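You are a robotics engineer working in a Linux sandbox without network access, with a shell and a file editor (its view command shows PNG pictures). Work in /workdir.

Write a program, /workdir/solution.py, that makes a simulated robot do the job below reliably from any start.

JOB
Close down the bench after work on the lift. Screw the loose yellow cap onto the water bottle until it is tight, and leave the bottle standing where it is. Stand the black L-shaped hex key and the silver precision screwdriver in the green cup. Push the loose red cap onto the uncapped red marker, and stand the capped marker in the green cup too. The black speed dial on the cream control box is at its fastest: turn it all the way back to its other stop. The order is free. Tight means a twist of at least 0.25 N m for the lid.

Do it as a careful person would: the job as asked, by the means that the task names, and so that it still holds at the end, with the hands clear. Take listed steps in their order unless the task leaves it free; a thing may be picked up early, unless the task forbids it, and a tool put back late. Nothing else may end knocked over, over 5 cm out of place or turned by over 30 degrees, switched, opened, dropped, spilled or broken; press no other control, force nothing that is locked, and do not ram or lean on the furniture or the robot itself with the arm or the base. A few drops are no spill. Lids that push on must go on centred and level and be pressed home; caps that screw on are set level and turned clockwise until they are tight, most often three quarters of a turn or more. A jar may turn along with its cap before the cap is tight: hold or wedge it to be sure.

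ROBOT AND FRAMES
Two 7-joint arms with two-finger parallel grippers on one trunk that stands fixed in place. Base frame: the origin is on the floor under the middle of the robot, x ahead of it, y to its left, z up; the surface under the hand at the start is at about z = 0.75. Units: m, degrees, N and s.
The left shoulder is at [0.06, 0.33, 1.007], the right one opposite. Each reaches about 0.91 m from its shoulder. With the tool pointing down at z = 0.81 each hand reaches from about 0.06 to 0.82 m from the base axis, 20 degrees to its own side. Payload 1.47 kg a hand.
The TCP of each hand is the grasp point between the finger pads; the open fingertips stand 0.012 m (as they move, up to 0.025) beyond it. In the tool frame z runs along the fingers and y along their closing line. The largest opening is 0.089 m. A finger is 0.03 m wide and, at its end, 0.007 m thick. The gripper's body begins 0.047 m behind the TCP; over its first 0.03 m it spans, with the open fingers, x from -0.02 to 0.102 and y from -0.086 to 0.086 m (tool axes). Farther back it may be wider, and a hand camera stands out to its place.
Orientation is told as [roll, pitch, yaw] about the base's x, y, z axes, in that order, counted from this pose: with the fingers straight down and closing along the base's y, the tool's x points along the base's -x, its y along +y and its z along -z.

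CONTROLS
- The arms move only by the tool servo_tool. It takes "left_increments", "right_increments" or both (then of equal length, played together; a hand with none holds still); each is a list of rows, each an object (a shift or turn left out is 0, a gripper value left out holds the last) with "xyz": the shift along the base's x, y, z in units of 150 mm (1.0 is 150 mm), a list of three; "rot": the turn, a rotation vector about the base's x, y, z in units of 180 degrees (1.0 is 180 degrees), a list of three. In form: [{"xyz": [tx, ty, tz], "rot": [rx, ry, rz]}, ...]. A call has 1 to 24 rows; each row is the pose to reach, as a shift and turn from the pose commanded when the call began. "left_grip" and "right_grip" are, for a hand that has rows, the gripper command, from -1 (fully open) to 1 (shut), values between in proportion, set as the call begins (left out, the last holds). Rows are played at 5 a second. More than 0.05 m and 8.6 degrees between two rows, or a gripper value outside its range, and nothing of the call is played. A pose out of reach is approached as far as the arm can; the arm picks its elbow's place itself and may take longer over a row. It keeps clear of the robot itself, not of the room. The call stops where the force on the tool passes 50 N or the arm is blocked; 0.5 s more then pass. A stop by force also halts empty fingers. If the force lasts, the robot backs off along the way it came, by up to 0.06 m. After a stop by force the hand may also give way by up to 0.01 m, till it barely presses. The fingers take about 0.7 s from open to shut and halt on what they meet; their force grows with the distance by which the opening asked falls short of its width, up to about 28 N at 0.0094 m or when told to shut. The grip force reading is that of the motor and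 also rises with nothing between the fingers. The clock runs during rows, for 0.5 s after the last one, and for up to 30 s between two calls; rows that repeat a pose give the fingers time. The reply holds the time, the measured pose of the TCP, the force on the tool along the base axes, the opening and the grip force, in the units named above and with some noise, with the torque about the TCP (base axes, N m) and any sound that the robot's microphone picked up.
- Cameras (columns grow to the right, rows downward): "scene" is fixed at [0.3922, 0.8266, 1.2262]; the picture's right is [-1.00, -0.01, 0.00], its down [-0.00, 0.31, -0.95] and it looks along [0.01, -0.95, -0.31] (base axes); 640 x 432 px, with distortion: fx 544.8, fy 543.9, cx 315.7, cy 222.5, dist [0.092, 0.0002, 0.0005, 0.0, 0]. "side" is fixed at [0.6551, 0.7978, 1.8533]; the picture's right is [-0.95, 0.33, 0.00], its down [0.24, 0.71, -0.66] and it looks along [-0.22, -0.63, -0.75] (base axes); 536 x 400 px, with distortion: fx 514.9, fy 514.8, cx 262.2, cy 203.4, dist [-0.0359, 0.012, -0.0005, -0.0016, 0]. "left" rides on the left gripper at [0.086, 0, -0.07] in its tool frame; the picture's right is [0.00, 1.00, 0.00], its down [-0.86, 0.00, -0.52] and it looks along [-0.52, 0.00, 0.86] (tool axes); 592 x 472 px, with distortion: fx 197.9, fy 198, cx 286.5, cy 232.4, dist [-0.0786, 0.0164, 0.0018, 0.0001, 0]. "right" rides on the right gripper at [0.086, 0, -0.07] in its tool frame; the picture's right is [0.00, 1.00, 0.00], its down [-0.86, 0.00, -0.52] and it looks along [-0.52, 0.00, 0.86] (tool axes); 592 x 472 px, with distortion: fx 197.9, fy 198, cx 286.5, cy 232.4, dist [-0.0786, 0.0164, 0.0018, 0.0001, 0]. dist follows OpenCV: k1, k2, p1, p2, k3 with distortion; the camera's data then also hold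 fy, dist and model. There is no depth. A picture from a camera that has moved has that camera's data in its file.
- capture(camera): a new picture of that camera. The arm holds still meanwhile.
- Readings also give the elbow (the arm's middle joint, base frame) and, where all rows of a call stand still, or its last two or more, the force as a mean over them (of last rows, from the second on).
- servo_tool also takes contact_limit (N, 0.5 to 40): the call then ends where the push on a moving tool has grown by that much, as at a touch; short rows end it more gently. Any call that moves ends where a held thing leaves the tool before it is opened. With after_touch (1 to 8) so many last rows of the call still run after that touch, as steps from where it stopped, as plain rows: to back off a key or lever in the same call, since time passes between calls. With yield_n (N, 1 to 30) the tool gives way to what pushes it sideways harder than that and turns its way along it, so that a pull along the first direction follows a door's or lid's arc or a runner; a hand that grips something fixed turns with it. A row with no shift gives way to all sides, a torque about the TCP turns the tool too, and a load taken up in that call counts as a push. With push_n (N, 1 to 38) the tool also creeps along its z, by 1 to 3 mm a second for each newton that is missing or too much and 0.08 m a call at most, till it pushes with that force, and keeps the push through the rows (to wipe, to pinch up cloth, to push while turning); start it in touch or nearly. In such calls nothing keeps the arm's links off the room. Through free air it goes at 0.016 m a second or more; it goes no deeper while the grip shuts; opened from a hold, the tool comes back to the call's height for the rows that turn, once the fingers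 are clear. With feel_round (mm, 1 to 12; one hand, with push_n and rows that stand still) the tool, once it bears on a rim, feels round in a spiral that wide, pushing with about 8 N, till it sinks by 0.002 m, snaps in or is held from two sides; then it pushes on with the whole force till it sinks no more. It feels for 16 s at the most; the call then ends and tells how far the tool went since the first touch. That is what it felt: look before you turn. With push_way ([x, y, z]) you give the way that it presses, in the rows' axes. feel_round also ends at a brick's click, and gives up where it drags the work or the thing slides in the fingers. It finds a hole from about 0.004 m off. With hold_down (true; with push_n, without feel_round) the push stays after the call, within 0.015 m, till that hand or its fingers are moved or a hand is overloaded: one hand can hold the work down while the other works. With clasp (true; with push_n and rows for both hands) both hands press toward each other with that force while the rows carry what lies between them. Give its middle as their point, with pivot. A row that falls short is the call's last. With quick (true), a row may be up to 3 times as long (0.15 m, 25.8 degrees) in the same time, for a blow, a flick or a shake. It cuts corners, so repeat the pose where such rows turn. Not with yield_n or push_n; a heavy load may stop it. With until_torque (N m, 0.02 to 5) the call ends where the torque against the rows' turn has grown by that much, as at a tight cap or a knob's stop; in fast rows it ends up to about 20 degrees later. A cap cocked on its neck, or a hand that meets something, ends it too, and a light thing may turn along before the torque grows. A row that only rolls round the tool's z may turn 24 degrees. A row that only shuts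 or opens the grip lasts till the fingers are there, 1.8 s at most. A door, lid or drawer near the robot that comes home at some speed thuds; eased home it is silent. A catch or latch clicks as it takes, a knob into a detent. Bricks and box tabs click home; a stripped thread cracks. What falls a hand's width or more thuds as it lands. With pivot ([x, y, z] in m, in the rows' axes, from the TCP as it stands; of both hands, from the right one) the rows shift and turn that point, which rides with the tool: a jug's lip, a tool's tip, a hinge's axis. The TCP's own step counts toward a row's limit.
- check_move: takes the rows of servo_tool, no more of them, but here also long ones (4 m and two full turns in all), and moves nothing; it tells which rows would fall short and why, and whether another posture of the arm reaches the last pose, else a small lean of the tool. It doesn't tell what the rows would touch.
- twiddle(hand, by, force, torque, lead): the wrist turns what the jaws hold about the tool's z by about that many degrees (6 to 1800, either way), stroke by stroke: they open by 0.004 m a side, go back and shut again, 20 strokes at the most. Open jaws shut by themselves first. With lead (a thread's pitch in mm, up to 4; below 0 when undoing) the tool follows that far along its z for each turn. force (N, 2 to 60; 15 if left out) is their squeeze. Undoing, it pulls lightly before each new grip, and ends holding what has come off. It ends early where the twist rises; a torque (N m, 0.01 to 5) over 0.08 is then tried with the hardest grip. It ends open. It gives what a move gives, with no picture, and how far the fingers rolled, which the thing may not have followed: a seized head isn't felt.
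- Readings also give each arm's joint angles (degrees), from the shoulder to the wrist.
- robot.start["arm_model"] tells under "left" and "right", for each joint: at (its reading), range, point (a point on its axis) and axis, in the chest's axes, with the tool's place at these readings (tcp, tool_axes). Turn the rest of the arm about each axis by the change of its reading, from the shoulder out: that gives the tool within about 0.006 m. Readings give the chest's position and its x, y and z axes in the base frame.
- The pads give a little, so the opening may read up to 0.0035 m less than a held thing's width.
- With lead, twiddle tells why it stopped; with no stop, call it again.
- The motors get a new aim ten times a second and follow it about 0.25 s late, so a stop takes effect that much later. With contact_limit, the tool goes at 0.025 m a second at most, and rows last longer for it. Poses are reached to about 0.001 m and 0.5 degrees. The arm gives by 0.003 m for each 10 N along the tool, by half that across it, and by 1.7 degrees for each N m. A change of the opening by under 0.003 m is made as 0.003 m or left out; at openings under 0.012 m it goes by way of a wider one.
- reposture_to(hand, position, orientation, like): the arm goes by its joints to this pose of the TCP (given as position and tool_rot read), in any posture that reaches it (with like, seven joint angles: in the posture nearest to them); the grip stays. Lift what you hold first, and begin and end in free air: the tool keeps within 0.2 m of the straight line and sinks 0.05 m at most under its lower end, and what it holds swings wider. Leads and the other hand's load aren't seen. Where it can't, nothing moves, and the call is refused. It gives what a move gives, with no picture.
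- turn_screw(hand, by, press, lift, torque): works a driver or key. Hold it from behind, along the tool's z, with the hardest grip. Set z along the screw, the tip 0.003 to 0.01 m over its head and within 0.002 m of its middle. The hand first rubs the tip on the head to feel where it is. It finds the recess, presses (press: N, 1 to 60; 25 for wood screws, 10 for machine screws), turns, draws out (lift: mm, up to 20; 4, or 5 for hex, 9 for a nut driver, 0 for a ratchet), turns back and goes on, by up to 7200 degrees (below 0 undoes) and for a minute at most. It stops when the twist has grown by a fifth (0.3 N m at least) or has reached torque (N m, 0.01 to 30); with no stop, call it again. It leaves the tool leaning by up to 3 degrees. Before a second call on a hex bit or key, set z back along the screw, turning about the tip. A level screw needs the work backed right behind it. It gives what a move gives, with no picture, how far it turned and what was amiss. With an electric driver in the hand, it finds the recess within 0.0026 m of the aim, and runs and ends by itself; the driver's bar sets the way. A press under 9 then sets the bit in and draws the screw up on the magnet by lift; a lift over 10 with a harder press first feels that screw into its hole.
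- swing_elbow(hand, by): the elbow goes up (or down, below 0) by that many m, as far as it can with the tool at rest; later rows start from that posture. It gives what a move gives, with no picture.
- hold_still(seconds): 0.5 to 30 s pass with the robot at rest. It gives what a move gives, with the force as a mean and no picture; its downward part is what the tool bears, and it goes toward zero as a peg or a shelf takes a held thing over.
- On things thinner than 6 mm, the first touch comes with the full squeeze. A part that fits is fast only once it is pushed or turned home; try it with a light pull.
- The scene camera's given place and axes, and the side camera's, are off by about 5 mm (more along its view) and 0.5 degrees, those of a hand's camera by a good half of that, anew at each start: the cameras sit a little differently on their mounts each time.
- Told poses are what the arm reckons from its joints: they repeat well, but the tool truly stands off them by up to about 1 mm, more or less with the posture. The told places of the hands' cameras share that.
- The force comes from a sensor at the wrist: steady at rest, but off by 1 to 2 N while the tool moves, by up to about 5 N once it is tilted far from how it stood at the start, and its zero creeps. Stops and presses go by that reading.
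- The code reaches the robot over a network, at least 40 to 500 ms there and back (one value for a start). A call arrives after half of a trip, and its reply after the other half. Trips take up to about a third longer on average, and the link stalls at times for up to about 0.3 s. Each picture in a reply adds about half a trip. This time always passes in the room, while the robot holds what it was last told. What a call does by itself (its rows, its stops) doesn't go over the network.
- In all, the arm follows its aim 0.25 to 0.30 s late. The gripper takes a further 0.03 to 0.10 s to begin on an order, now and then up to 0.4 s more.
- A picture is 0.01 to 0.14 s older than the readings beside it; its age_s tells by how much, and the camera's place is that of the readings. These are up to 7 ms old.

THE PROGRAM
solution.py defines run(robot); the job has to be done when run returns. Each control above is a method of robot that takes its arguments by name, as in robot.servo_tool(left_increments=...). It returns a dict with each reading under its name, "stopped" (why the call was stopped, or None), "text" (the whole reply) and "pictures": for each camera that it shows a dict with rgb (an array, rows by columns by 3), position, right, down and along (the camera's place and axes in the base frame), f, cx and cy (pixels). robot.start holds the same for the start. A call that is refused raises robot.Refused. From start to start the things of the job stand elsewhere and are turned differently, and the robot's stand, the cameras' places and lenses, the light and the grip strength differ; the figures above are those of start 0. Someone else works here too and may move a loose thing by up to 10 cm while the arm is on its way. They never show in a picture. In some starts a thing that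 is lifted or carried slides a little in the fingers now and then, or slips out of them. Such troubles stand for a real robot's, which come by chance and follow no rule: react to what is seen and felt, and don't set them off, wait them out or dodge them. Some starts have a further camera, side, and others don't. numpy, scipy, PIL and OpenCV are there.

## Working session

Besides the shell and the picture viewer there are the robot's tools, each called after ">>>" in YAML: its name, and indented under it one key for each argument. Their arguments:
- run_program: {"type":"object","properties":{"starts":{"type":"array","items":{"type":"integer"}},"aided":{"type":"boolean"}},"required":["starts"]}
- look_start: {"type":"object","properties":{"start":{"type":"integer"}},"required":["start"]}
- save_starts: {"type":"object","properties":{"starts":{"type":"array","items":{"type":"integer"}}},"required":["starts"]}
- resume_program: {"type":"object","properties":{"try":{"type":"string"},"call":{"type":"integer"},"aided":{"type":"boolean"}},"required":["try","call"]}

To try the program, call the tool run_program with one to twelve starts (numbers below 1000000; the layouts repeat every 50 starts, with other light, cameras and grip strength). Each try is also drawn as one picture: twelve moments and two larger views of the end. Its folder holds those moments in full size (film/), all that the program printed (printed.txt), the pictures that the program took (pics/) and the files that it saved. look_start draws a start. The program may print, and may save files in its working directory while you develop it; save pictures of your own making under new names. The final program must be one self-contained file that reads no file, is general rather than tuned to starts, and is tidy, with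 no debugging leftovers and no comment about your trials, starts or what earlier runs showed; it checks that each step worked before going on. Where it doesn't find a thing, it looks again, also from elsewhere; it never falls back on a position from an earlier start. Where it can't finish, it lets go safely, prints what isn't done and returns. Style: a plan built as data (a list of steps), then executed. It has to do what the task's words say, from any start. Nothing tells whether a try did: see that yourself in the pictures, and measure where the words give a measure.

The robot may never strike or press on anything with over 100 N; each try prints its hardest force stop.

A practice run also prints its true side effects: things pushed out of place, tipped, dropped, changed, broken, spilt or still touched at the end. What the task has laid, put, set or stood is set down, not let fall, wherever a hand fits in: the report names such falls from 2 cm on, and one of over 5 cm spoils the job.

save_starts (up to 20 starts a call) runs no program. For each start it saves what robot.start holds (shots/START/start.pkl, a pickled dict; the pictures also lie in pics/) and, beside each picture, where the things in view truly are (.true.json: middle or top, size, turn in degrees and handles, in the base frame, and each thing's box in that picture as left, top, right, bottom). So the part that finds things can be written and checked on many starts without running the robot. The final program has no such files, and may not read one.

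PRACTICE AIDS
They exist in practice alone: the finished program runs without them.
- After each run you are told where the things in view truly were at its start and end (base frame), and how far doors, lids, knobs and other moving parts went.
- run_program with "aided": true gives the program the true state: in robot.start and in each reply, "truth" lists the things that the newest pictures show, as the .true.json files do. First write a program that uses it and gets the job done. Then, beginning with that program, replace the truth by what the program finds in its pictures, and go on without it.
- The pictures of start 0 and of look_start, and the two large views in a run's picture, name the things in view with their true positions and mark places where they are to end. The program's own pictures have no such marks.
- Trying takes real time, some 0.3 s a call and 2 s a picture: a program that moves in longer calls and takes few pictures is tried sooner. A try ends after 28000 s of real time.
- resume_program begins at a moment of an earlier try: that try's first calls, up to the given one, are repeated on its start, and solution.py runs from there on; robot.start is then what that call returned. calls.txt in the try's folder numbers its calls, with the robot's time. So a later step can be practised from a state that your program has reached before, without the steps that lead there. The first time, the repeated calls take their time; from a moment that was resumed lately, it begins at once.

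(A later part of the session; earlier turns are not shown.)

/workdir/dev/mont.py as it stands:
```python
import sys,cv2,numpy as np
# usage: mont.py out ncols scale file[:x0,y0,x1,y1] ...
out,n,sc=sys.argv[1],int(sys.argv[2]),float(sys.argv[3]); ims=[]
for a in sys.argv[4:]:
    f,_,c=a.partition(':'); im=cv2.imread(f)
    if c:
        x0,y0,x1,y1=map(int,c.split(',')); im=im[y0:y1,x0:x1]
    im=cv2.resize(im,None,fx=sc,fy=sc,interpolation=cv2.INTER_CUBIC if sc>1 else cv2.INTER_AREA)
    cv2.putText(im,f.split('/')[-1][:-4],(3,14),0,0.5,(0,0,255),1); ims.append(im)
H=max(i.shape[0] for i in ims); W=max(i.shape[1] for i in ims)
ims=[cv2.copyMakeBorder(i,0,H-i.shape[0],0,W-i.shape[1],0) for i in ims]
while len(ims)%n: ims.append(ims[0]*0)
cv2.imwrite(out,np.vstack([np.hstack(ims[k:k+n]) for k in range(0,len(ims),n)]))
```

>>> run_program:
  starts: [1102,1105,1108,1112,1116,1120,1124,1128,1134,1138,1140,1147]

```text
start 1102: the program ran to its end; ended at 541 s after 222 calls; force stops 0; side effects: none; picture: runs/060_start1102/film.png
truly, at the start (base frame, m): water bottle middle [0.382, -0.077, 0.856], turned 35.0 degrees; hex key middle [0.475, 0.398, 0.752], turned -35.0 degrees; plastic cup middle [0.567, 0.241, 0.8], turned -118.0 degrees; permanent marker middle [0.449, 0.1, 0.759], turned -90.0 degrees; precision screwdriver middle [0.486, -0.105, 0.759], turned 73.0 degrees; speed dial middle [0.742, 0.097, 0.804], turned to 70.0 degrees (shut 0.0, open 70.0); marker cap middle [0.37, 0.261, 0.773], turned -90.0 degrees; short test block middle [0.65, 0.3, 0.787], turned -93.0 degrees; usb stick middle [0.614, -0.017, 0.754], turned -20.0 degrees
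truly, at the end (base frame, m): water bottle middle [0.383, -0.077, 0.856], turned 34.0 degrees; hex key middle [0.562, 0.226, 0.801], turned 54.0 degrees; plastic cup middle [0.568, 0.243, 0.8], turned -120.0 degrees; permanent marker middle [0.555, 0.226, 0.818], turned -34.0 degrees; precision screwdriver middle [0.571, 0.259, 0.837], turned 80.0 degrees; speed dial middle [0.742, 0.097, 0.804], turned to 0.0 degrees (shut 0.0, open 70.0); network plug tab middle [0.434, -0.559, 0.77], turned to -0.0 degrees (shut 0.0, open 14.0); ctrl key middle [0.43, -0.601, 0.774], slid to -0.0 (shut 0.0, open 0.002); network plug middle [0.434, -0.558, 0.762], turned -174.0 degrees; fn key middle [0.432, -0.622, 0.774], slid to -0.0 (shut 0.0, open 0.002); shift key middle [0.449, -0.608, 0.774], slid to -0.0 (shut 0.0, open 0.002); super key middle [0.434, -0.64, 0.774], slid to -0.0 (shut 0.0, open 0.002); caps key middle [0.467, -0.601, 0.774], slid to -0.0 (shut 0.0, open 0.002); z key middle [0.452, -0.638, 0.774], slid to -0.0 (shut 0.0, open 0.002); alt key middle [0.436, -0.659, 0.774], slid to -0.0 (shut 0.0, open 0.002); tab key middle [0.485, -0.597, 0.774], slid to -0.0 (shut 0.0, open 0.002)
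truly, parts that move: speed dial turns from 0 (shut) to 70 (open) degrees: 70 at the start, -0 to 70 on the way, 0 at the end; power switch turns from 0 (shut) to 20 (open) degrees: 20 at the start, 20 to 20 on the way, 20 at the end; down button slides from 0 (shut) to 3 (open) mm: -0 at the start, -0 to -0 on the way, -0 at the end; probe button slides from 0 (shut) to 3 (open) mm: -0 at the start, -0 to -0 on the way, -0 at the end; up button slides from 0 (shut) to 3 (open) mm: -0 at the start, -0 to -0 on the way, -0 at the end; ctrl key slides from 0 (shut) to 2 (open) mm: -0 at the start, -0 to -0 on the way, -0 at the end; backtick key slides from 0 (shut) to 2 (open) mm: -0 at the start, -0 to -0 on the way, -0 at the end; tab key slides from 0 (shut) to 2 (open) mm: -0 at the start, -0 to -0 on the way, -0 at the end
done: screw the lid onto the bottle
done: turn the speed dial to slow
done: stand the hex key in the cup
done: make room round the cup
done: stand the screwdriver in the cup
done: push the cap onto the marker
done: stand the marker in the cup

start 1105: the program ran to its end; ended at 590 s after 296 calls; force stops 0; side effects: none; picture: runs/060_start1105/film.png
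truly, at the start (base frame, m): water bottle middle [0.484, -0.03, 0.856], turned 46.0 degrees; hex key middle [0.488, 0.215, 0.752], turned -166.0 degrees; plastic cup middle [0.57, 0.1, 0.8], turned -90.0 degrees; permanent marker middle [0.449, 0.05, 0.759], turned -90.0 degrees; precision screwdriver middle [0.438, -0.276, 0.759], turned -18.0 degrees; speed dial middle [0.742, 0.047, 0.804], turned to 70.0 degrees (shut 0.0, open 70.0); marker cap middle [0.37, 0.211, 0.773], turned -90.0 degrees
truly, at the end (base frame, m): water bottle middle [0.484, -0.03, 0.856], turned 47.0 degrees; hex key middle [0.557, 0.087, 0.801], turned 30.0 degrees; plastic cup middle [0.57, 0.1, 0.8], turned -90.0 degrees; permanent marker middle [0.585, 0.095, 0.813], turned 22.0 degrees; precision screwdriver middle [0.574, 0.122, 0.837], turned 63.0 degrees; speed dial middle [0.743, 0.046, 0.804], turned to 0.0 degrees (shut 0.0, open 70.0); network plug tab middle [0.434, -0.609, 0.77], turned to -0.0 degrees (shut 0.0, open 14.0); network plug middle [0.434, -0.608, 0.762], turned -174.0 degrees; ctrl key middle [0.43, -0.651, 0.774], slid to -0.0 (shut 0.0, open 0.002); fn key middle [0.432, -0.672, 0.774], slid to -0.0 (shut 0.0, open 0.002); shift key middle [0.449, -0.658, 0.774], slid to -0.0 (shut 0.0, open 0.002); caps key middle [0.467, -0.651, 0.774], slid to -0.0 (shut 0.0, open 0.002); super key middle [0.434, -0.69, 0.774], slid to -0.0 (shut 0.0, open 0.002); tab key middle [0.485, -0.647, 0.774], slid to -0.0 (shut 0.0, open 0.002); z key middle [0.452, -0.688, 0.774], slid to -0.0 (shut 0.0, open 0.002); a key middle [0.47, -0.677, 0.774], slid to -0.0 (shut 0.0, open 0.002)
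truly, parts that move: speed dial turns from 0 (shut) to 70 (open) degrees: 70 at the start, -0 to 70 on the way, 0 at the end; power switch turns from 0 (shut) to 20 (open) degrees: 20 at the start, 20 to 20 on the way, 20 at the end; down button slides from 0 (shut) to 3 (open) mm: -0 at the start, -0 to -0 on the way, -0 at the end; backtick key slides from 0 (shut) to 2 (open) mm: -0 at the start, -0 to -0 on the way, -0 at the end; ctrl key slides from 0 (shut) to 2 (open) mm: -0 at the start, -0 to -0 on the way, -0 at the end; probe button slides from 0 (shut) to 3 (open) mm: -0 at the start, -0 to -0 on the way, -0 at the end; up button slides from 0 (shut) to 3 (open) mm: -0 at the start, -0 to -0 on the way, -0 at the end; cycle button slides from 0 (shut) to 3 (open) mm: -0 at the start, -0 to -0 on the way, -0 at the end
stand the hex key in the cup: the key slipped from the fingers
done: screw the lid onto the bottle
done: turn the speed dial to slow
done: stand the hex key in the cup
done: make room round the cup
done: stand the screwdriver in the cup
done: push the cap onto the marker
done: stand the marker in the cup

start 1108: the program ran to its end; ended at 476 s after 228 calls; force stops 0; side effects: none; picture: runs/060_start1108/film.png
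truly, at the start (base frame, m): water bottle middle [0.32, -0.209, 0.856], turned -100.0 degrees; hex key middle [0.346, 0.265, 0.752], turned -97.0 degrees; plastic cup middle [0.453, -0.09, 0.8], turned 68.0 degrees; permanent marker middle [0.399, 0.0, 0.759], turned -90.0 degrees; precision screwdriver middle [0.34, -0.465, 0.759], turned -95.0 degrees; speed dial middle [0.692, -0.003, 0.804], turned to 70.0 degrees (shut 0.0, open 70.0); marker cap middle [0.32, 0.161, 0.773], turned -90.0 degrees; short test block middle [0.6, 0.2, 0.787], turned -93.0 degrees
truly, at the end (base frame, m): water bottle middle [0.32, -0.209, 0.856], turned -100.0 degrees; hex key middle [0.463, -0.085, 0.801], turned -115.0 degrees; plastic cup middle [0.453, -0.09, 0.8], turned 68.0 degrees; permanent marker middle [0.452, -0.077, 0.813], turned 178.0 degrees; precision screwdriver middle [0.449, -0.105, 0.837], turned -109.0 degrees; speed dial middle [0.692, -0.003, 0.804], turned to 0.0 degrees (shut 0.0, open 70.0); lid middle [0.32, -0.209, 0.96], turned 12.0 degrees; network plug tab middle [0.384, -0.659, 0.77], turned to -0.0 degrees (shut 0.0, open 14.0); network plug middle [0.384, -0.658, 0.762], turned -174.0 degrees; ctrl key middle [0.38, -0.701, 0.774], slid to -0.0 (shut 0.0, open 0.002); shift key middle [0.399, -0.708, 0.774], slid to -0.0 (shut 0.0, open 0.002); caps key middle [0.417, -0.701, 0.774], slid to -0.0 (shut 0.0, open 0.002); fn key middle [0.382, -0.722, 0.774], slid to -0.0 (shut 0.0, open 0.002); tab key middle [0.435, -0.697, 0.774], slid to -0.0 (shut 0.0, open 0.002); backtick key middle [0.453, -0.69, 0.774], slid to -0.0 (shut 0.0, open 0.002); super key middle [0.384, -0.74, 0.774], slid to -0.0 (shut 0.0, open 0.002)
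truly, parts that move: speed dial turns from 0 (shut) to 70 (open) degrees: 70 at the start, -0 to 70 on the way, 0 at the end; power switch turns from 0 (shut) to 20 (open) degrees: 20 at the start, 20 to 20 on the way, 20 at the end; down button slides from 0 (shut) to 3 (open) mm: -0 at the start, -0 to -0 on the way, -0 at the end; probe button slides from 0 (shut) to 3 (open) mm: -0 at the start, -0 to -0 on the way, -0 at the end; up button slides from 0 (shut) to 3 (open) mm: -0 at the start, -0 to -0 on the way, -0 at the end; cycle button slides from 0 (shut) to 3 (open) mm: -0 at the start, -0 to -0 on the way, -0 at the end; emergency stop slides from 0 (shut) to 7 (open) mm: 0 at the start, 0 to 0 on the way, 0 at the end; esc key slides from 0 (shut) to 2 (open) mm: -0 at the start, -0 to -0 on the way, -0 at the end
done: screw the lid onto the bottle
done: turn the speed dial to slow
done: stand the hex key in the cup
done: make room round the cup
done: stand the screwdriver in the cup
done: push the cap onto the marker
done: stand the marker in the cup

start 1112: the program ran to its end; ended at 501 s after 239 calls; force stops 0; side effects: none; picture: runs/060_start1112/film.png
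truly, at the start (base frame, m): water bottle middle [0.458, -0.058, 0.856], turned 1.0 degrees; hex key middle [0.556, 0.257, 0.752], turned -95.0 degrees; plastic cup middle [0.489, 0.143, 0.8], turned -73.0 degrees; permanent marker middle [0.449, 0.05, 0.759], turned -90.0 degrees; precision screwdriver middle [0.36, -0.194, 0.759], turned -132.0 degrees; speed dial middle [0.742, 0.047, 0.804], turned to 70.0 degrees (shut 0.0, open 70.0); marker cap middle [0.37, 0.211, 0.773], turned -90.0 degrees; usb stick middle [0.614, -0.067, 0.754], turned -20.0 degrees
truly, at the end (base frame, m): water bottle middle [0.458, -0.059, 0.856], turned 0.0 degrees; hex key middle [0.484, 0.131, 0.8], turned 99.0 degrees; plastic cup middle [0.489, 0.143, 0.8], turned -73.0 degrees; permanent marker middle [0.478, 0.152, 0.813], turned 137.0 degrees; precision screwdriver middle [0.502, 0.163, 0.84], turned 79.0 degrees; speed dial middle [0.744, 0.046, 0.804], turned to 0.0 degrees (shut 0.0, open 70.0); network plug tab middle [0.434, -0.609, 0.77], turned to -0.0 degrees (shut 0.0, open 14.0); network plug middle [0.434, -0.608, 0.762], turned -174.0 degrees; ctrl key middle [0.43, -0.651, 0.774], slid to -0.0 (shut 0.0, open 0.002); fn key middle [0.432, -0.672, 0.774], slid to -0.0 (shut 0.0, open 0.002); shift key middle [0.449, -0.658, 0.774], slid to -0.0 (shut 0.0, open 0.002); caps key middle [0.467, -0.651, 0.774], slid to -0.0 (shut 0.0, open 0.002); super key middle [0.434, -0.69, 0.774], slid to -0.0 (shut 0.0, open 0.002); tab key middle [0.485, -0.647, 0.774], slid to -0.0 (shut 0.0, open 0.002); z key middle [0.452, -0.688, 0.774], slid to -0.0 (shut 0.0, open 0.002); a key middle [0.47, -0.677, 0.774], slid to -0.0 (shut 0.0, open 0.002)
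truly, parts that move: speed dial turns from 0 (shut) to 70 (open) degrees: 70 at the start, -0 to 70 on the way, 0 at the end; power switch turns from 0 (shut) to 20 (open) degrees: 20 at the start, 20 to 20 on the way, 20 at the end; down button slides from 0 (shut) to 3 (open) mm: -0 at the start, -0 to -0 on the way, -0 at the end; backtick key slides from 0 (shut) to 2 (open) mm: -0 at the start, -0 to -0 on the way, -0 at the end; ctrl key slides from 0 (shut) to 2 (open) mm: -0 at the start, -0 to -0 on the way, -0 at the end; probe button slides from 0 (shut) to 3 (open) mm: -0 at the start, -0 to -0 on the way, -0 at the end; up button slides from 0 (shut) to 3 (open) mm: -0 at the start, -0 to -0 on the way, -0 at the end; cycle button slides from 0 (shut) to 3 (open) mm: -0 at the start, -0 to -0 on the way, -0 at the end
done: screw the lid onto the bottle
done: turn the speed dial to slow
done: stand the hex key in the cup
done: make room round the cup
done: stand the screwdriver in the cup
done: push the cap onto the marker
done: stand the marker in the cup

start 1116: the program ran to its end; ended at 503 s after 238 calls; force stops 0; side effects: none; picture: runs/060_start1116/film.png
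truly, at the start (base frame, m): water bottle middle [0.541, -0.088, 0.856], turned -102.0 degrees; hex key middle [0.393, 0.306, 0.752], turned 118.0 degrees; plastic cup middle [0.554, 0.29, 0.8], turned 141.0 degrees; permanent marker middle [0.499, 0.05, 0.759], turned -90.0 degrees; precision screwdriver middle [0.39, -0.124, 0.759], turned -122.0 degrees; speed dial middle [0.792, 0.047, 0.804], turned to 70.0 degrees (shut 0.0, open 70.0); marker cap middle [0.42, 0.211, 0.773], turned -90.0 degrees
truly, at the end (base frame, m): water bottle middle [0.541, -0.088, 0.856], turned -103.0 degrees; hex key middle [0.56, 0.304, 0.801], turned -142.0 degrees; plastic cup middle [0.554, 0.29, 0.8], turned 141.0 degrees; permanent marker middle [0.57, 0.277, 0.818], turned 1.0 degrees; precision screwdriver middle [0.532, 0.284, 0.837], turned 155.0 degrees; speed dial middle [0.791, 0.047, 0.804], turned to 0.0 degrees (shut 0.0, open 70.0); network plug tab middle [0.484, -0.609, 0.77], turned to -0.0 degrees (shut 0.0, open 14.0); network plug middle [0.484, -0.608, 0.762], turned -174.0 degrees; ctrl key middle [0.48, -0.651, 0.774], slid to -0.0 (shut 0.0, open 0.002); fn key middle [0.482, -0.672, 0.774], slid to -0.0 (shut 0.0, open 0.002); shift key middle [0.499, -0.658, 0.774], slid to -0.0 (shut 0.0, open 0.002); super key middle [0.484, -0.69, 0.774], slid to -0.0 (shut 0.0, open 0.002); caps key middle [0.517, -0.651, 0.774], slid to -0.0 (shut 0.0, open 0.002); z key middle [0.502, -0.688, 0.774], slid to -0.0 (shut 0.0, open 0.002); alt key middle [0.486, -0.709, 0.774], slid to -0.0 (shut 0.0, open 0.002); tab key middle [0.535, -0.647, 0.774], slid to -0.0 (shut 0.0, open 0.002)
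truly, parts that move: speed dial turns from 0 (shut) to 70 (open) degrees: 70 at the start, -0 to 70 on the way, 0 at the end; down button slides from 0 (shut) to 3 (open) mm: -0 at the start, -0 to -0 on the way, -0 at the end; power switch turns from 0 (shut) to 20 (open) degrees: 20 at the start, 20 to 20 on the way, 20 at the end; probe button slides from 0 (shut) to 3 (open) mm: -0 at the start, -0 to -0 on the way, -0 at the end; up button slides from 0 (shut) to 3 (open) mm: -0 at the start, -0 to -0 on the way, -0 at the end; cycle button slides from 0 (shut) to 3 (open) mm: -0 at the start, -0 to -0 on the way, -0 at the end; emergency stop slides from 0 (shut) to 7 (open) mm: 0 at the start, 0 to 0 on the way, 0 at the end; shift key slides from 0 (shut) to 2 (open) mm: -0 at the start, -0 to -0 on the way, -0 at the end
done: screw the lid onto the bottle
done: turn the speed dial to slow
done: stand the hex key in the cup
done: make room round the cup
done: stand the screwdriver in the cup
done: push the cap onto the marker
done: stand the marker in the cup

start 1120: the program ran to its end; ended at 511 s after 225 calls; force stops 0; side effects: none; picture: runs/060_start1120/film.png
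truly, at the start (base frame, m): water bottle middle [0.337, -0.097, 0.856], turned -74.0 degrees; hex key middle [0.55, 0.41, 0.752], turned -102.0 degrees; plastic cup middle [0.54, 0.16, 0.8], turned -168.0 degrees; permanent marker middle [0.449, 0.05, 0.759], turned -90.0 degrees; precision screwdriver middle [0.379, -0.308, 0.759], turned 11.0 degrees; speed dial middle [0.742, 0.047, 0.804], turned to 70.0 degrees (shut 0.0, open 70.0); marker cap middle [0.37, 0.211, 0.773], turned -90.0 degrees
truly, at the end (base frame, m): water bottle middle [0.337, -0.097, 0.856], turned -75.0 degrees; hex key middle [0.53, 0.148, 0.801], turned 27.0 degrees; plastic cup middle [0.54, 0.16, 0.8], turned -168.0 degrees; permanent marker middle [0.523, 0.148, 0.818], turned -53.0 degrees; precision screwdriver middle [0.542, 0.171, 0.837], turned -159.0 degrees; speed dial middle [0.744, 0.046, 0.804], turned to -0.0 degrees (shut 0.0, open 70.0); network plug tab middle [0.434, -0.609, 0.77], turned to -0.0 degrees (shut 0.0, open 14.0); network plug middle [0.434, -0.608, 0.762], turned -174.0 degrees; ctrl key middle [0.43, -0.651, 0.774], slid to -0.0 (shut 0.0, open 0.002); fn key middle [0.432, -0.672, 0.774], slid to -0.0 (shut 0.0, open 0.002); shift key middle [0.449, -0.658, 0.774], slid to -0.0 (shut 0.0, open 0.002); caps key middle [0.467, -0.651, 0.774], slid to -0.0 (shut 0.0, open 0.002); super key middle [0.434, -0.69, 0.774], slid to -0.0 (shut 0.0, open 0.002); tab key middle [0.485, -0.647, 0.774], slid to -0.0 (shut 0.0, open 0.002); z key middle [0.452, -0.688, 0.774], slid to -0.0 (shut 0.0, open 0.002); a key middle [0.47, -0.677, 0.774], slid to -0.0 (shut 0.0, open 0.002)
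truly, parts that move: speed dial turns from 0 (shut) to 70 (open) degrees: 70 at the start, -0 to 70 on the way, -0 at the end; power switch turns from 0 (shut) to 20 (open) degrees: 20 at the start, 20 to 20 on the way, 20 at the end; down button slides from 0 (shut) to 3 (open) mm: -0 at the start, -0 to -0 on the way, -0 at the end; backtick key slides from 0 (shut) to 2 (open) mm: -0 at the start, -0 to -0 on the way, -0 at the end; ctrl key slides from 0 (shut) to 2 (open) mm: -0 at the start, -0 to -0 on the way, -0 at the end; probe button slides from 0 (shut) to 3 (open) mm: -0 at the start, -0 to -0 on the way, -0 at the end; up button slides from 0 (shut) to 3 (open) mm: -0 at the start, -0 to -0 on the way, -0 at the end; cycle button slides from 0 (shut) to 3 (open) mm: -0 at the start, -0 to -0 on the way, -0 at the end
done: screw the lid onto the bottle
done: turn the speed dial to slow
done: stand the hex key in the cup
done: make room round the cup
done: stand the screwdriver in the cup
done: push the cap onto the marker
done: stand the marker in the cup

start 1124: the program ran to its end; ended at 611 s after 304 calls; force stops 0; side effects: none; picture: runs/060_start1124/film.png
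truly, at the start (base frame, m): water bottle middle [0.352, -0.143, 0.856], turned -31.0 degrees; hex key middle [0.434, 0.435, 0.752], turned 39.0 degrees; plastic cup middle [0.524, 0.25, 0.8], turned 132.0 degrees; permanent marker middle [0.449, 0.05, 0.759], turned -90.0 degrees; precision screwdriver middle [0.312, -0.297, 0.759], turned -90.0 degrees; speed dial middle [0.742, 0.047, 0.804], turned to 70.0 degrees (shut 0.0, open 70.0); marker cap middle [0.37, 0.211, 0.773], turned -90.0 degrees; usb stick middle [0.614, -0.067, 0.754], turned -20.0 degrees
truly, at the end (base frame, m): water bottle middle [0.352, -0.143, 0.856], turned -32.0 degrees; hex key middle [0.53, 0.252, 0.797], turned -124.0 degrees; plastic cup middle [0.522, 0.247, 0.8], turned 131.0 degrees; permanent marker middle [0.512, 0.228, 0.818], turned 118.0 degrees; precision screwdriver middle [0.535, 0.254, 0.837], turned -24.0 degrees; speed dial middle [0.743, 0.046, 0.804], turned to 0.0 degrees (shut 0.0, open 70.0); network plug tab middle [0.434, -0.609, 0.77], turned to -0.0 degrees (shut 0.0, open 14.0); network plug middle [0.434, -0.608, 0.762], turned -174.0 degrees; ctrl key middle [0.43, -0.651, 0.774], slid to -0.0 (shut 0.0, open 0.002); fn key middle [0.432, -0.672, 0.774], slid to -0.0 (shut 0.0, open 0.002); shift key middle [0.449, -0.658, 0.774], slid to -0.0 (shut 0.0, open 0.002); caps key middle [0.467, -0.651, 0.774], slid to -0.0 (shut 0.0, open 0.002); super key middle [0.434, -0.69, 0.774], slid to -0.0 (shut 0.0, open 0.002); tab key middle [0.485, -0.647, 0.774], slid to -0.0 (shut 0.0, open 0.002); z key middle [0.452, -0.688, 0.774], slid to -0.0 (shut 0.0, open 0.002); a key middle [0.47, -0.677, 0.774], slid to -0.0 (shut 0.0, open 0.002)
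truly, parts that move: speed dial turns from 0 (shut) to 70 (open) degrees: 70 at the start, -0 to 70 on the way, 0 at the end; power switch turns from 0 (shut) to 20 (open) degrees: 20 at the start, 20 to 20 on the way, 20 at the end; down button slides from 0 (shut) to 3 (open) mm: -0 at the start, -0 to -0 on the way, -0 at the end; backtick key slides from 0 (shut) to 2 (open) mm: -0 at the start, -0 to -0 on the way, -0 at the end; ctrl key slides from 0 (shut) to 2 (open) mm: -0 at the start, -0 to -0 on the way, -0 at the end; probe button slides from 0 (shut) to 3 (open) mm: -0 at the start, -0 to -0 on the way, -0 at the end; up button slides from 0 (shut) to 3 (open) mm: -0 at the start, -0 to -0 on the way, -0 at the end; cycle button slides from 0 (shut) to 3 (open) mm: -0 at the start, -0 to -0 on the way, -0 at the end
push the cap onto the marker: the marker slipped from the fingers
done: screw the lid onto the bottle
done: turn the speed dial to slow
done: stand the hex key in the cup
done: make room round the cup
done: stand the screwdriver in the cup
done: push the cap onto the marker
done: stand the marker in the cup

start 1128: the program ran to its end; ended at 611 s after 277 calls; force stops 0; side effects: none; picture: runs/060_start1128/film.png
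truly, at the start (base frame, m): water bottle middle [0.613, 0.044, 0.856], turned -100.0 degrees; hex key middle [0.449, 0.337, 0.752], turned 150.0 degrees; plastic cup middle [0.609, 0.231, 0.8], turned 169.0 degrees; permanent marker middle [0.499, 0.0, 0.759], turned -90.0 degrees; precision screwdriver middle [0.492, -0.296, 0.759], turned 75.0 degrees; speed dial middle [0.792, -0.003, 0.804], turned to 70.0 degrees (shut 0.0, open 70.0); marker cap middle [0.42, 0.161, 0.773], turned -90.0 degrees
truly, at the end (base frame, m): water bottle middle [0.614, 0.044, 0.856], turned -100.0 degrees; hex key middle [0.597, 0.234, 0.798], turned 17.0 degrees; plastic cup middle [0.61, 0.231, 0.8], turned 168.0 degrees; permanent marker middle [0.602, 0.237, 0.813], turned 167.0 degrees; precision screwdriver middle [0.63, 0.245, 0.841], turned 11.0 degrees; speed dial middle [0.792, -0.003, 0.804], turned to 0.0 degrees (shut 0.0, open 70.0); network plug tab middle [0.484, -0.659, 0.77], turned to -0.0 degrees (shut 0.0, open 14.0); network plug middle [0.484, -0.658, 0.762], turned -174.0 degrees; ctrl key middle [0.48, -0.701, 0.774], slid to -0.0 (shut 0.0, open 0.002); fn key middle [0.482, -0.722, 0.774], slid to -0.0 (shut 0.0, open 0.002); shift key middle [0.499, -0.708, 0.774], slid to -0.0 (shut 0.0, open 0.002); caps key middle [0.517, -0.701, 0.774], slid to -0.0 (shut 0.0, open 0.002); tab key middle [0.535, -0.697, 0.774], slid to -0.0 (shut 0.0, open 0.002); backtick key middle [0.553, -0.69, 0.774], slid to -0.0 (shut 0.0, open 0.002); esc key middle [0.569, -0.688, 0.774], slid to -0.0 (shut 0.0, open 0.002)
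truly, parts that move: speed dial turns from 0 (shut) to 70 (open) degrees: 70 at the start, -0 to 70 on the way, 0 at the end; power switch turns from 0 (shut) to 20 (open) degrees: 20 at the start, 20 to 20 on the way, 20 at the end; down button slides from 0 (shut) to 3 (open) mm: -0 at the start, -0 to -0 on the way, -0 at the end; probe button slides from 0 (shut) to 3 (open) mm: -0 at the start, -0 to -0 on the way, -0 at the end; up button slides from 0 (shut) to 3 (open) mm: -0 at the start, -0 to -0 on the way, -0 at the end; cycle button slides from 0 (shut) to 3 (open) mm: -0 at the start, -0 to -0 on the way, -0 at the end; emergency stop slides from 0 (shut) to 7 (open) mm: 0 at the start, 0 to 0 on the way, 0 at the end; shift key slides from 0 (shut) to 2 (open) mm: -0 at the start, -0 to -0 on the way, -0 at the end
done: screw the lid onto the bottle
done: turn the speed dial to slow
done: stand the hex key in the cup
done: make room round the cup
done: stand the screwdriver in the cup
done: push the cap onto the marker
done: stand the marker in the cup

start 1134: the program ran to its end; ended at 533 s after 235 calls; force stops 0; side effects: none; picture: runs/060_start1134/film.png
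truly, at the start (base frame, m): water bottle middle [0.28, -0.139, 0.856], turned 109.0 degrees; hex key middle [0.359, 0.273, 0.752], turned 111.0 degrees; plastic cup middle [0.484, 0.114, 0.8], turned 90.0 degrees; permanent marker middle [0.399, 0.0, 0.759], turned -90.0 degrees; precision screwdriver middle [0.387, -0.26, 0.759], turned 73.0 degrees; speed dial middle [0.692, -0.003, 0.804], turned to 70.0 degrees (shut 0.0, open 70.0); marker cap middle [0.32, 0.161, 0.773], turned -90.0 degrees; short test block middle [0.6, 0.2, 0.787], turned -93.0 degrees
truly, at the end (base frame, m): water bottle middle [0.281, -0.139, 0.856], turned 108.0 degrees; hex key middle [0.476, 0.102, 0.799], turned 86.0 degrees; plastic cup middle [0.484, 0.114, 0.8], turned 90.0 degrees; permanent marker middle [0.492, 0.128, 0.813], turned 52.0 degrees; precision screwdriver middle [0.475, 0.135, 0.841], turned 85.0 degrees; speed dial middle [0.692, -0.004, 0.804], turned to -0.0 degrees (shut 0.0, open 70.0); network plug tab middle [0.384, -0.659, 0.77], turned to -0.0 degrees (shut 0.0, open 14.0); network plug middle [0.384, -0.658, 0.762], turned -174.0 degrees; ctrl key middle [0.38, -0.701, 0.774], slid to -0.0 (shut 0.0, open 0.002); shift key middle [0.399, -0.708, 0.774], slid to -0.0 (shut 0.0, open 0.002); caps key middle [0.417, -0.701, 0.774], slid to -0.0 (shut 0.0, open 0.002); fn key middle [0.382, -0.722, 0.774], slid to -0.0 (shut 0.0, open 0.002); tab key middle [0.435, -0.697, 0.774], slid to -0.0 (shut 0.0, open 0.002); backtick key middle [0.453, -0.69, 0.774], slid to -0.0 (shut 0.0, open 0.002); super key middle [0.384, -0.74, 0.774], slid to -0.0 (shut 0.0, open 0.002); esc key middle [0.469, -0.688, 0.774], slid to -0.0 (shut 0.0, open 0.002)
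truly, parts that move: speed dial turns from 0 (shut) to 70 (open) degrees: 70 at the start, -0 to 70 on the way, -0 at the end; power switch turns from 0 (shut) to 20 (open) degrees: 20 at the start, 20 to 20 on the way, 20 at the end; down button slides from 0 (shut) to 3 (open) mm: -0 at the start, -0 to -0 on the way, -0 at the end; up button slides from 0 (shut) to 3 (open) mm: -0 at the start, -0 to -0 on the way, -0 at the end; probe button slides from 0 (shut) to 3 (open) mm: -0 at the start, -0 to -0 on the way, -0 at the end; cycle button slides from 0 (shut) to 3 (open) mm: -0 at the start, -0 to -0 on the way, -0 at the end; emergency stop slides from 0 (shut) to 7 (open) mm: 0 at the start, 0 to 0 on the way, 0 at the end; esc key slides from 0 (shut) to 2 (open) mm: -0 at the start, -0 to -0 on the way, -0 at the end
done: screw the lid onto the bottle
done: turn the speed dial to slow
done: stand the hex key in the cup
done: make room round the cup
done: stand the screwdriver in the cup
done: push the cap onto the marker
done: stand the marker in the cup

start 1138: the program ran to its end; ended at 552 s after 229 calls; force stops 0; side effects: none; picture: runs/060_start1138/film.png
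truly, at the start (base frame, m): water bottle middle [0.411, -0.074, 0.856], turned -135.0 degrees; hex key middle [0.309, 0.18, 0.752], turned 37.0 degrees; plastic cup middle [0.507, 0.261, 0.8], turned 26.0 degrees; permanent marker middle [0.399, 0.1, 0.759], turned -90.0 degrees; precision screwdriver middle [0.307, -0.148, 0.759], turned 64.0 degrees; speed dial middle [0.692, 0.097, 0.804], turned to 70.0 degrees (shut 0.0, open 70.0); marker cap middle [0.32, 0.261, 0.773], turned -90.0 degrees; usb stick middle [0.564, -0.017, 0.754], turned -20.0 degrees; lid middle [0.6, -0.1, 0.756], turned -90.0 degrees
truly, at the end (base frame, m): water bottle middle [0.411, -0.074, 0.856], turned -133.0 degrees; hex key middle [0.514, 0.271, 0.8], turned -88.0 degrees; plastic cup middle [0.507, 0.261, 0.8], turned 26.0 degrees; permanent marker middle [0.506, 0.246, 0.813], turned 24.0 degrees; precision screwdriver middle [0.497, 0.275, 0.837], turned 171.0 degrees; speed dial middle [0.692, 0.098, 0.804], turned to 0.0 degrees (shut 0.0, open 70.0); network plug tab middle [0.384, -0.559, 0.77], turned to -0.0 degrees (shut 0.0, open 14.0); ctrl key middle [0.38, -0.601, 0.774], slid to -0.0 (shut 0.0, open 0.002); network plug middle [0.384, -0.558, 0.762], turned -174.0 degrees; fn key middle [0.382, -0.622, 0.774], slid to -0.0 (shut 0.0, open 0.002); shift key middle [0.399, -0.608, 0.774], slid to -0.0 (shut 0.0, open 0.002); caps key middle [0.417, -0.601, 0.774], slid to -0.0 (shut 0.0, open 0.002); super key middle [0.384, -0.64, 0.774], slid to -0.0 (shut 0.0, open 0.002); tab key middle [0.435, -0.597, 0.774], slid to -0.0 (shut 0.0, open 0.002); z key middle [0.403, -0.638, 0.774], slid to -0.0 (shut 0.0, open 0.002); a key middle [0.42, -0.627, 0.774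], slid to -0.0 (shut 0.0, open 0.002)
truly, parts that move: speed dial turns from 0 (shut) to 70 (open) degrees: 70 at the start, -0 to 70 on the way, 0 at the end; power switch turns from 0 (shut) to 20 (open) degrees: 20 at the start, 20 to 20 on the way, 20 at the end; down button slides from 0 (shut) to 3 (open) mm: -0 at the start, -0 to -0 on the way, -0 at the end; probe button slides from 0 (shut) to 3 (open) mm: -0 at the start, -0 to -0 on the way, -0 at the end; up button slides from 0 (shut) to 3 (open) mm: -0 at the start, -0 to -0 on the way, -0 at the end; cycle button slides from 0 (shut) to 3 (open) mm: -0 at the start, -0 to -0 on the way, -0 at the end; esc key slides from 0 (shut) to 2 (open) mm: -0 at the start, -0 to -0 on the way, -0 at the end; backtick key slides from 0 (shut) to 2 (open) mm: -0 at the start, -0 to -0 on the way, -0 at the end
done: screw the lid onto the bottle
done: turn the speed dial to slow
done: stand the hex key in the cup
done: make room round the cup
done: stand the screwdriver in the cup
done: push the cap onto the marker
done: stand the marker in the cup

start 1140: the program ran to its end; ended at 603 s after 276 calls; force stops 0; side effects: none; picture: runs/060_start1140/film.png
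truly, at the start (base frame, m): water bottle middle [0.498, 0.034, 0.856], turned 170.0 degrees; hex key middle [0.479, 0.33, 0.752], turned -13.0 degrees; plastic cup middle [0.508, 0.198, 0.8], turned 138.0 degrees; permanent marker middle [0.449, 0.1, 0.759], turned -90.0 degrees; precision screwdriver middle [0.327, -0.073, 0.759], turned -73.0 degrees; speed dial middle [0.742, 0.097, 0.804], turned to 70.0 degrees (shut 0.0, open 70.0); marker cap middle [0.37, 0.261, 0.773], turned -90.0 degrees; short test block middle [0.65, 0.3, 0.787], turned -93.0 degrees
truly, at the end (base frame, m): water bottle middle [0.498, 0.034, 0.856], turned 169.0 degrees; hex key middle [0.493, 0.192, 0.801], turned 40.0 degrees; plastic cup middle [0.508, 0.198, 0.8], turned 137.0 degrees; permanent marker middle [0.49, 0.187, 0.818], turned -66.0 degrees; precision screwdriver middle [0.516, 0.195, 0.837], turned -67.0 degrees; speed dial middle [0.743, 0.097, 0.804], turned to 0.0 degrees (shut 0.0, open 70.0); network plug tab middle [0.434, -0.559, 0.77], turned to -0.0 degrees (shut 0.0, open 14.0); ctrl key middle [0.43, -0.601, 0.774], slid to -0.0 (shut 0.0, open 0.002); network plug middle [0.434, -0.558, 0.762], turned -174.0 degrees; fn key middle [0.432, -0.622, 0.774], slid to -0.0 (shut 0.0, open 0.002); shift key middle [0.449, -0.608, 0.774], slid to -0.0 (shut 0.0, open 0.002); super key middle [0.434, -0.64, 0.774], slid to -0.0 (shut 0.0, open 0.002); caps key middle [0.467, -0.601, 0.774], slid to -0.0 (shut 0.0, open 0.002); z key middle [0.452, -0.638, 0.774], slid to -0.0 (shut 0.0, open 0.002); alt key middle [0.436, -0.659, 0.774], slid to -0.0 (shut 0.0, open 0.002); tab key middle [0.485, -0.597, 0.774], slid to -0.0 (shut 0.0, open 0.002)
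truly, parts that move: speed dial turns from 0 (shut) to 70 (open) degrees: 70 at the start, -0 to 70 on the way, 0 at the end; power switch turns from 0 (shut) to 20 (open) degrees: 20 at the start, 20 to 20 on the way, 20 at the end; down button slides from 0 (shut) to 3 (open) mm: -0 at the start, -0 to -0 on the way, -0 at the end; probe button slides from 0 (shut) to 3 (open) mm: -0 at the start, -0 to -0 on the way, -0 at the end; up button slides from 0 (shut) to 3 (open) mm: -0 at the start, -0 to -0 on the way, -0 at the end; ctrl key slides from 0 (shut) to 2 (open) mm: -0 at the start, -0 to -0 on the way, -0 at the end; backtick key slides from 0 (shut) to 2 (open) mm: -0 at the start, -0 to -0 on the way, -0 at the end; tab key slides from 0 (shut) to 2 (open) mm: -0 at the start, -0 to -0 on the way, -0 at the end
done: screw the lid onto the bottle
done: turn the speed dial to slow
done: stand the hex key in the cup
done: make room round the cup
done: stand the screwdriver in the cup
done: push the cap onto the marker
done: stand the marker in the cup

start 1147: the program ran to its end; ended at 599 s after 255 calls; force stops 0; side effects: none; picture: runs/060_start1147/film.png
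truly, at the start (base frame, m): water bottle middle [0.568, 0.106, 0.856], turned 49.0 degrees; hex key middle [0.394, 0.449, 0.752], turned 169.0 degrees; plastic cup middle [0.39, 0.027, 0.8], turned -114.0 degrees; permanent marker middle [0.449, 0.1, 0.759], turned -90.0 degrees; precision screwdriver middle [0.492, -0.158, 0.759], turned -147.0 degrees; speed dial middle [0.742, 0.097, 0.804], turned to 70.0 degrees (shut 0.0, open 70.0); marker cap middle [0.37, 0.261, 0.773], turned -90.0 degrees
truly, at the end (base frame, m): water bottle middle [0.568, 0.106, 0.856], turned 48.0 degrees; hex key middle [0.403, 0.03, 0.802], turned -125.0 degrees; plastic cup middle [0.39, 0.027, 0.8], turned -114.0 degrees; permanent marker middle [0.393, 0.041, 0.813], turned 51.0 degrees; precision screwdriver middle [0.374, 0.025, 0.837], turned 146.0 degrees; speed dial middle [0.742, 0.097, 0.804], turned to 0.0 degrees (shut 0.0, open 70.0); network plug tab middle [0.434, -0.559, 0.77], turned to -0.0 degrees (shut 0.0, open 14.0); ctrl key middle [0.43, -0.601, 0.774], slid to -0.0 (shut 0.0, open 0.002); network plug middle [0.434, -0.558, 0.762], turned -174.0 degrees; fn key middle [0.432, -0.622, 0.774], slid to -0.0 (shut 0.0, open 0.002); shift key middle [0.449, -0.608, 0.774], slid to -0.0 (shut 0.0, open 0.002); super key middle [0.434, -0.64, 0.774], slid to -0.0 (shut 0.0, open 0.002); caps key middle [0.467, -0.601, 0.774], slid to -0.0 (shut 0.0, open 0.002); z key middle [0.453, -0.638, 0.774], slid to -0.0 (shut 0.0, open 0.002); alt key middle [0.436, -0.659, 0.774], slid to -0.0 (shut 0.0, open 0.002); a key middle [0.47, -0.627, 0.774], slid to -0.0 (shut 0.0, open 0.002)
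truly, parts that move: speed dial turns from 0 (shut) to 70 (open) degrees: 70 at the start, -0 to 70 on the way, 0 at the end; power switch turns from 0 (shut) to 20 (open) degrees: 20 at the start, 20 to 20 on the way, 20 at the end; down button slides from 0 (shut) to 3 (open) mm: -0 at the start, -0 to -0 on the way, -0 at the end; probe button slides from 0 (shut) to 3 (open) mm: -0 at the start, -0 to -0 on the way, -0 at the end; up button slides from 0 (shut) to 3 (open) mm: -0 at the start, -0 to -0 on the way, -0 at the end; ctrl key slides from 0 (shut) to 2 (open) mm: -0 at the start, -0 to -0 on the way, -0 at the end; backtick key slides from 0 (shut) to 2 (open) mm: -0 at the start, -0 to -0 on the way, -0 at the end; tab key slides from 0 (shut) to 2 (open) mm: -0 at the start, -0 to -0 on the way, -0 at the end
done: screw the lid onto the bottle
done: turn the speed dial to slow
done: stand the hex key in the cup
done: make room round the cup
done: stand the screwdriver in the cup
done: push the cap onto the marker
done: stand the marker in the cup
```

```bash
cd /workdir && cmp solution.py dev/final_candidate_4.py && echo same && wc -l solution.py && python3 dev/mont.py dev/m.png 3 0.8 $(for d in runs/060_start*; do ls $d/film/11_*; done) && ls runs/060_start* | head -40
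```

```text
same
2442 solution.py
runs/060_start1102:
calls.txt
film
film.png
pics
printed.txt
solution.py

runs/060_start1105:
calls.txt
film
film.png
pics
printed.txt
solution.py

runs/060_start1108:
calls.txt
film
film.png
pics
printed.txt
solution.py

runs/060_start1112:
calls.txt
film
film.png
pics
printed.txt
solution.py

runs/060_start1116:
calls.txt
film
film.png
pics
printed.txt
solution.py
```

```bash
cd /workdir && grep -n -i -E "open\(|imwrite|imread|pickle|truth|debug|start [0-9]|TODO|np\.load|np\.save" solution.py | head -20; grep -n "print(" solution.py | head -30
```

```text
2421:        print(f"{title}: {trouble}")
2423:        print(f"{title}: could not be worked out ({error!r})")
2442:        print(("done: " if step.title in done else "NOT done: ") + step.title)
```

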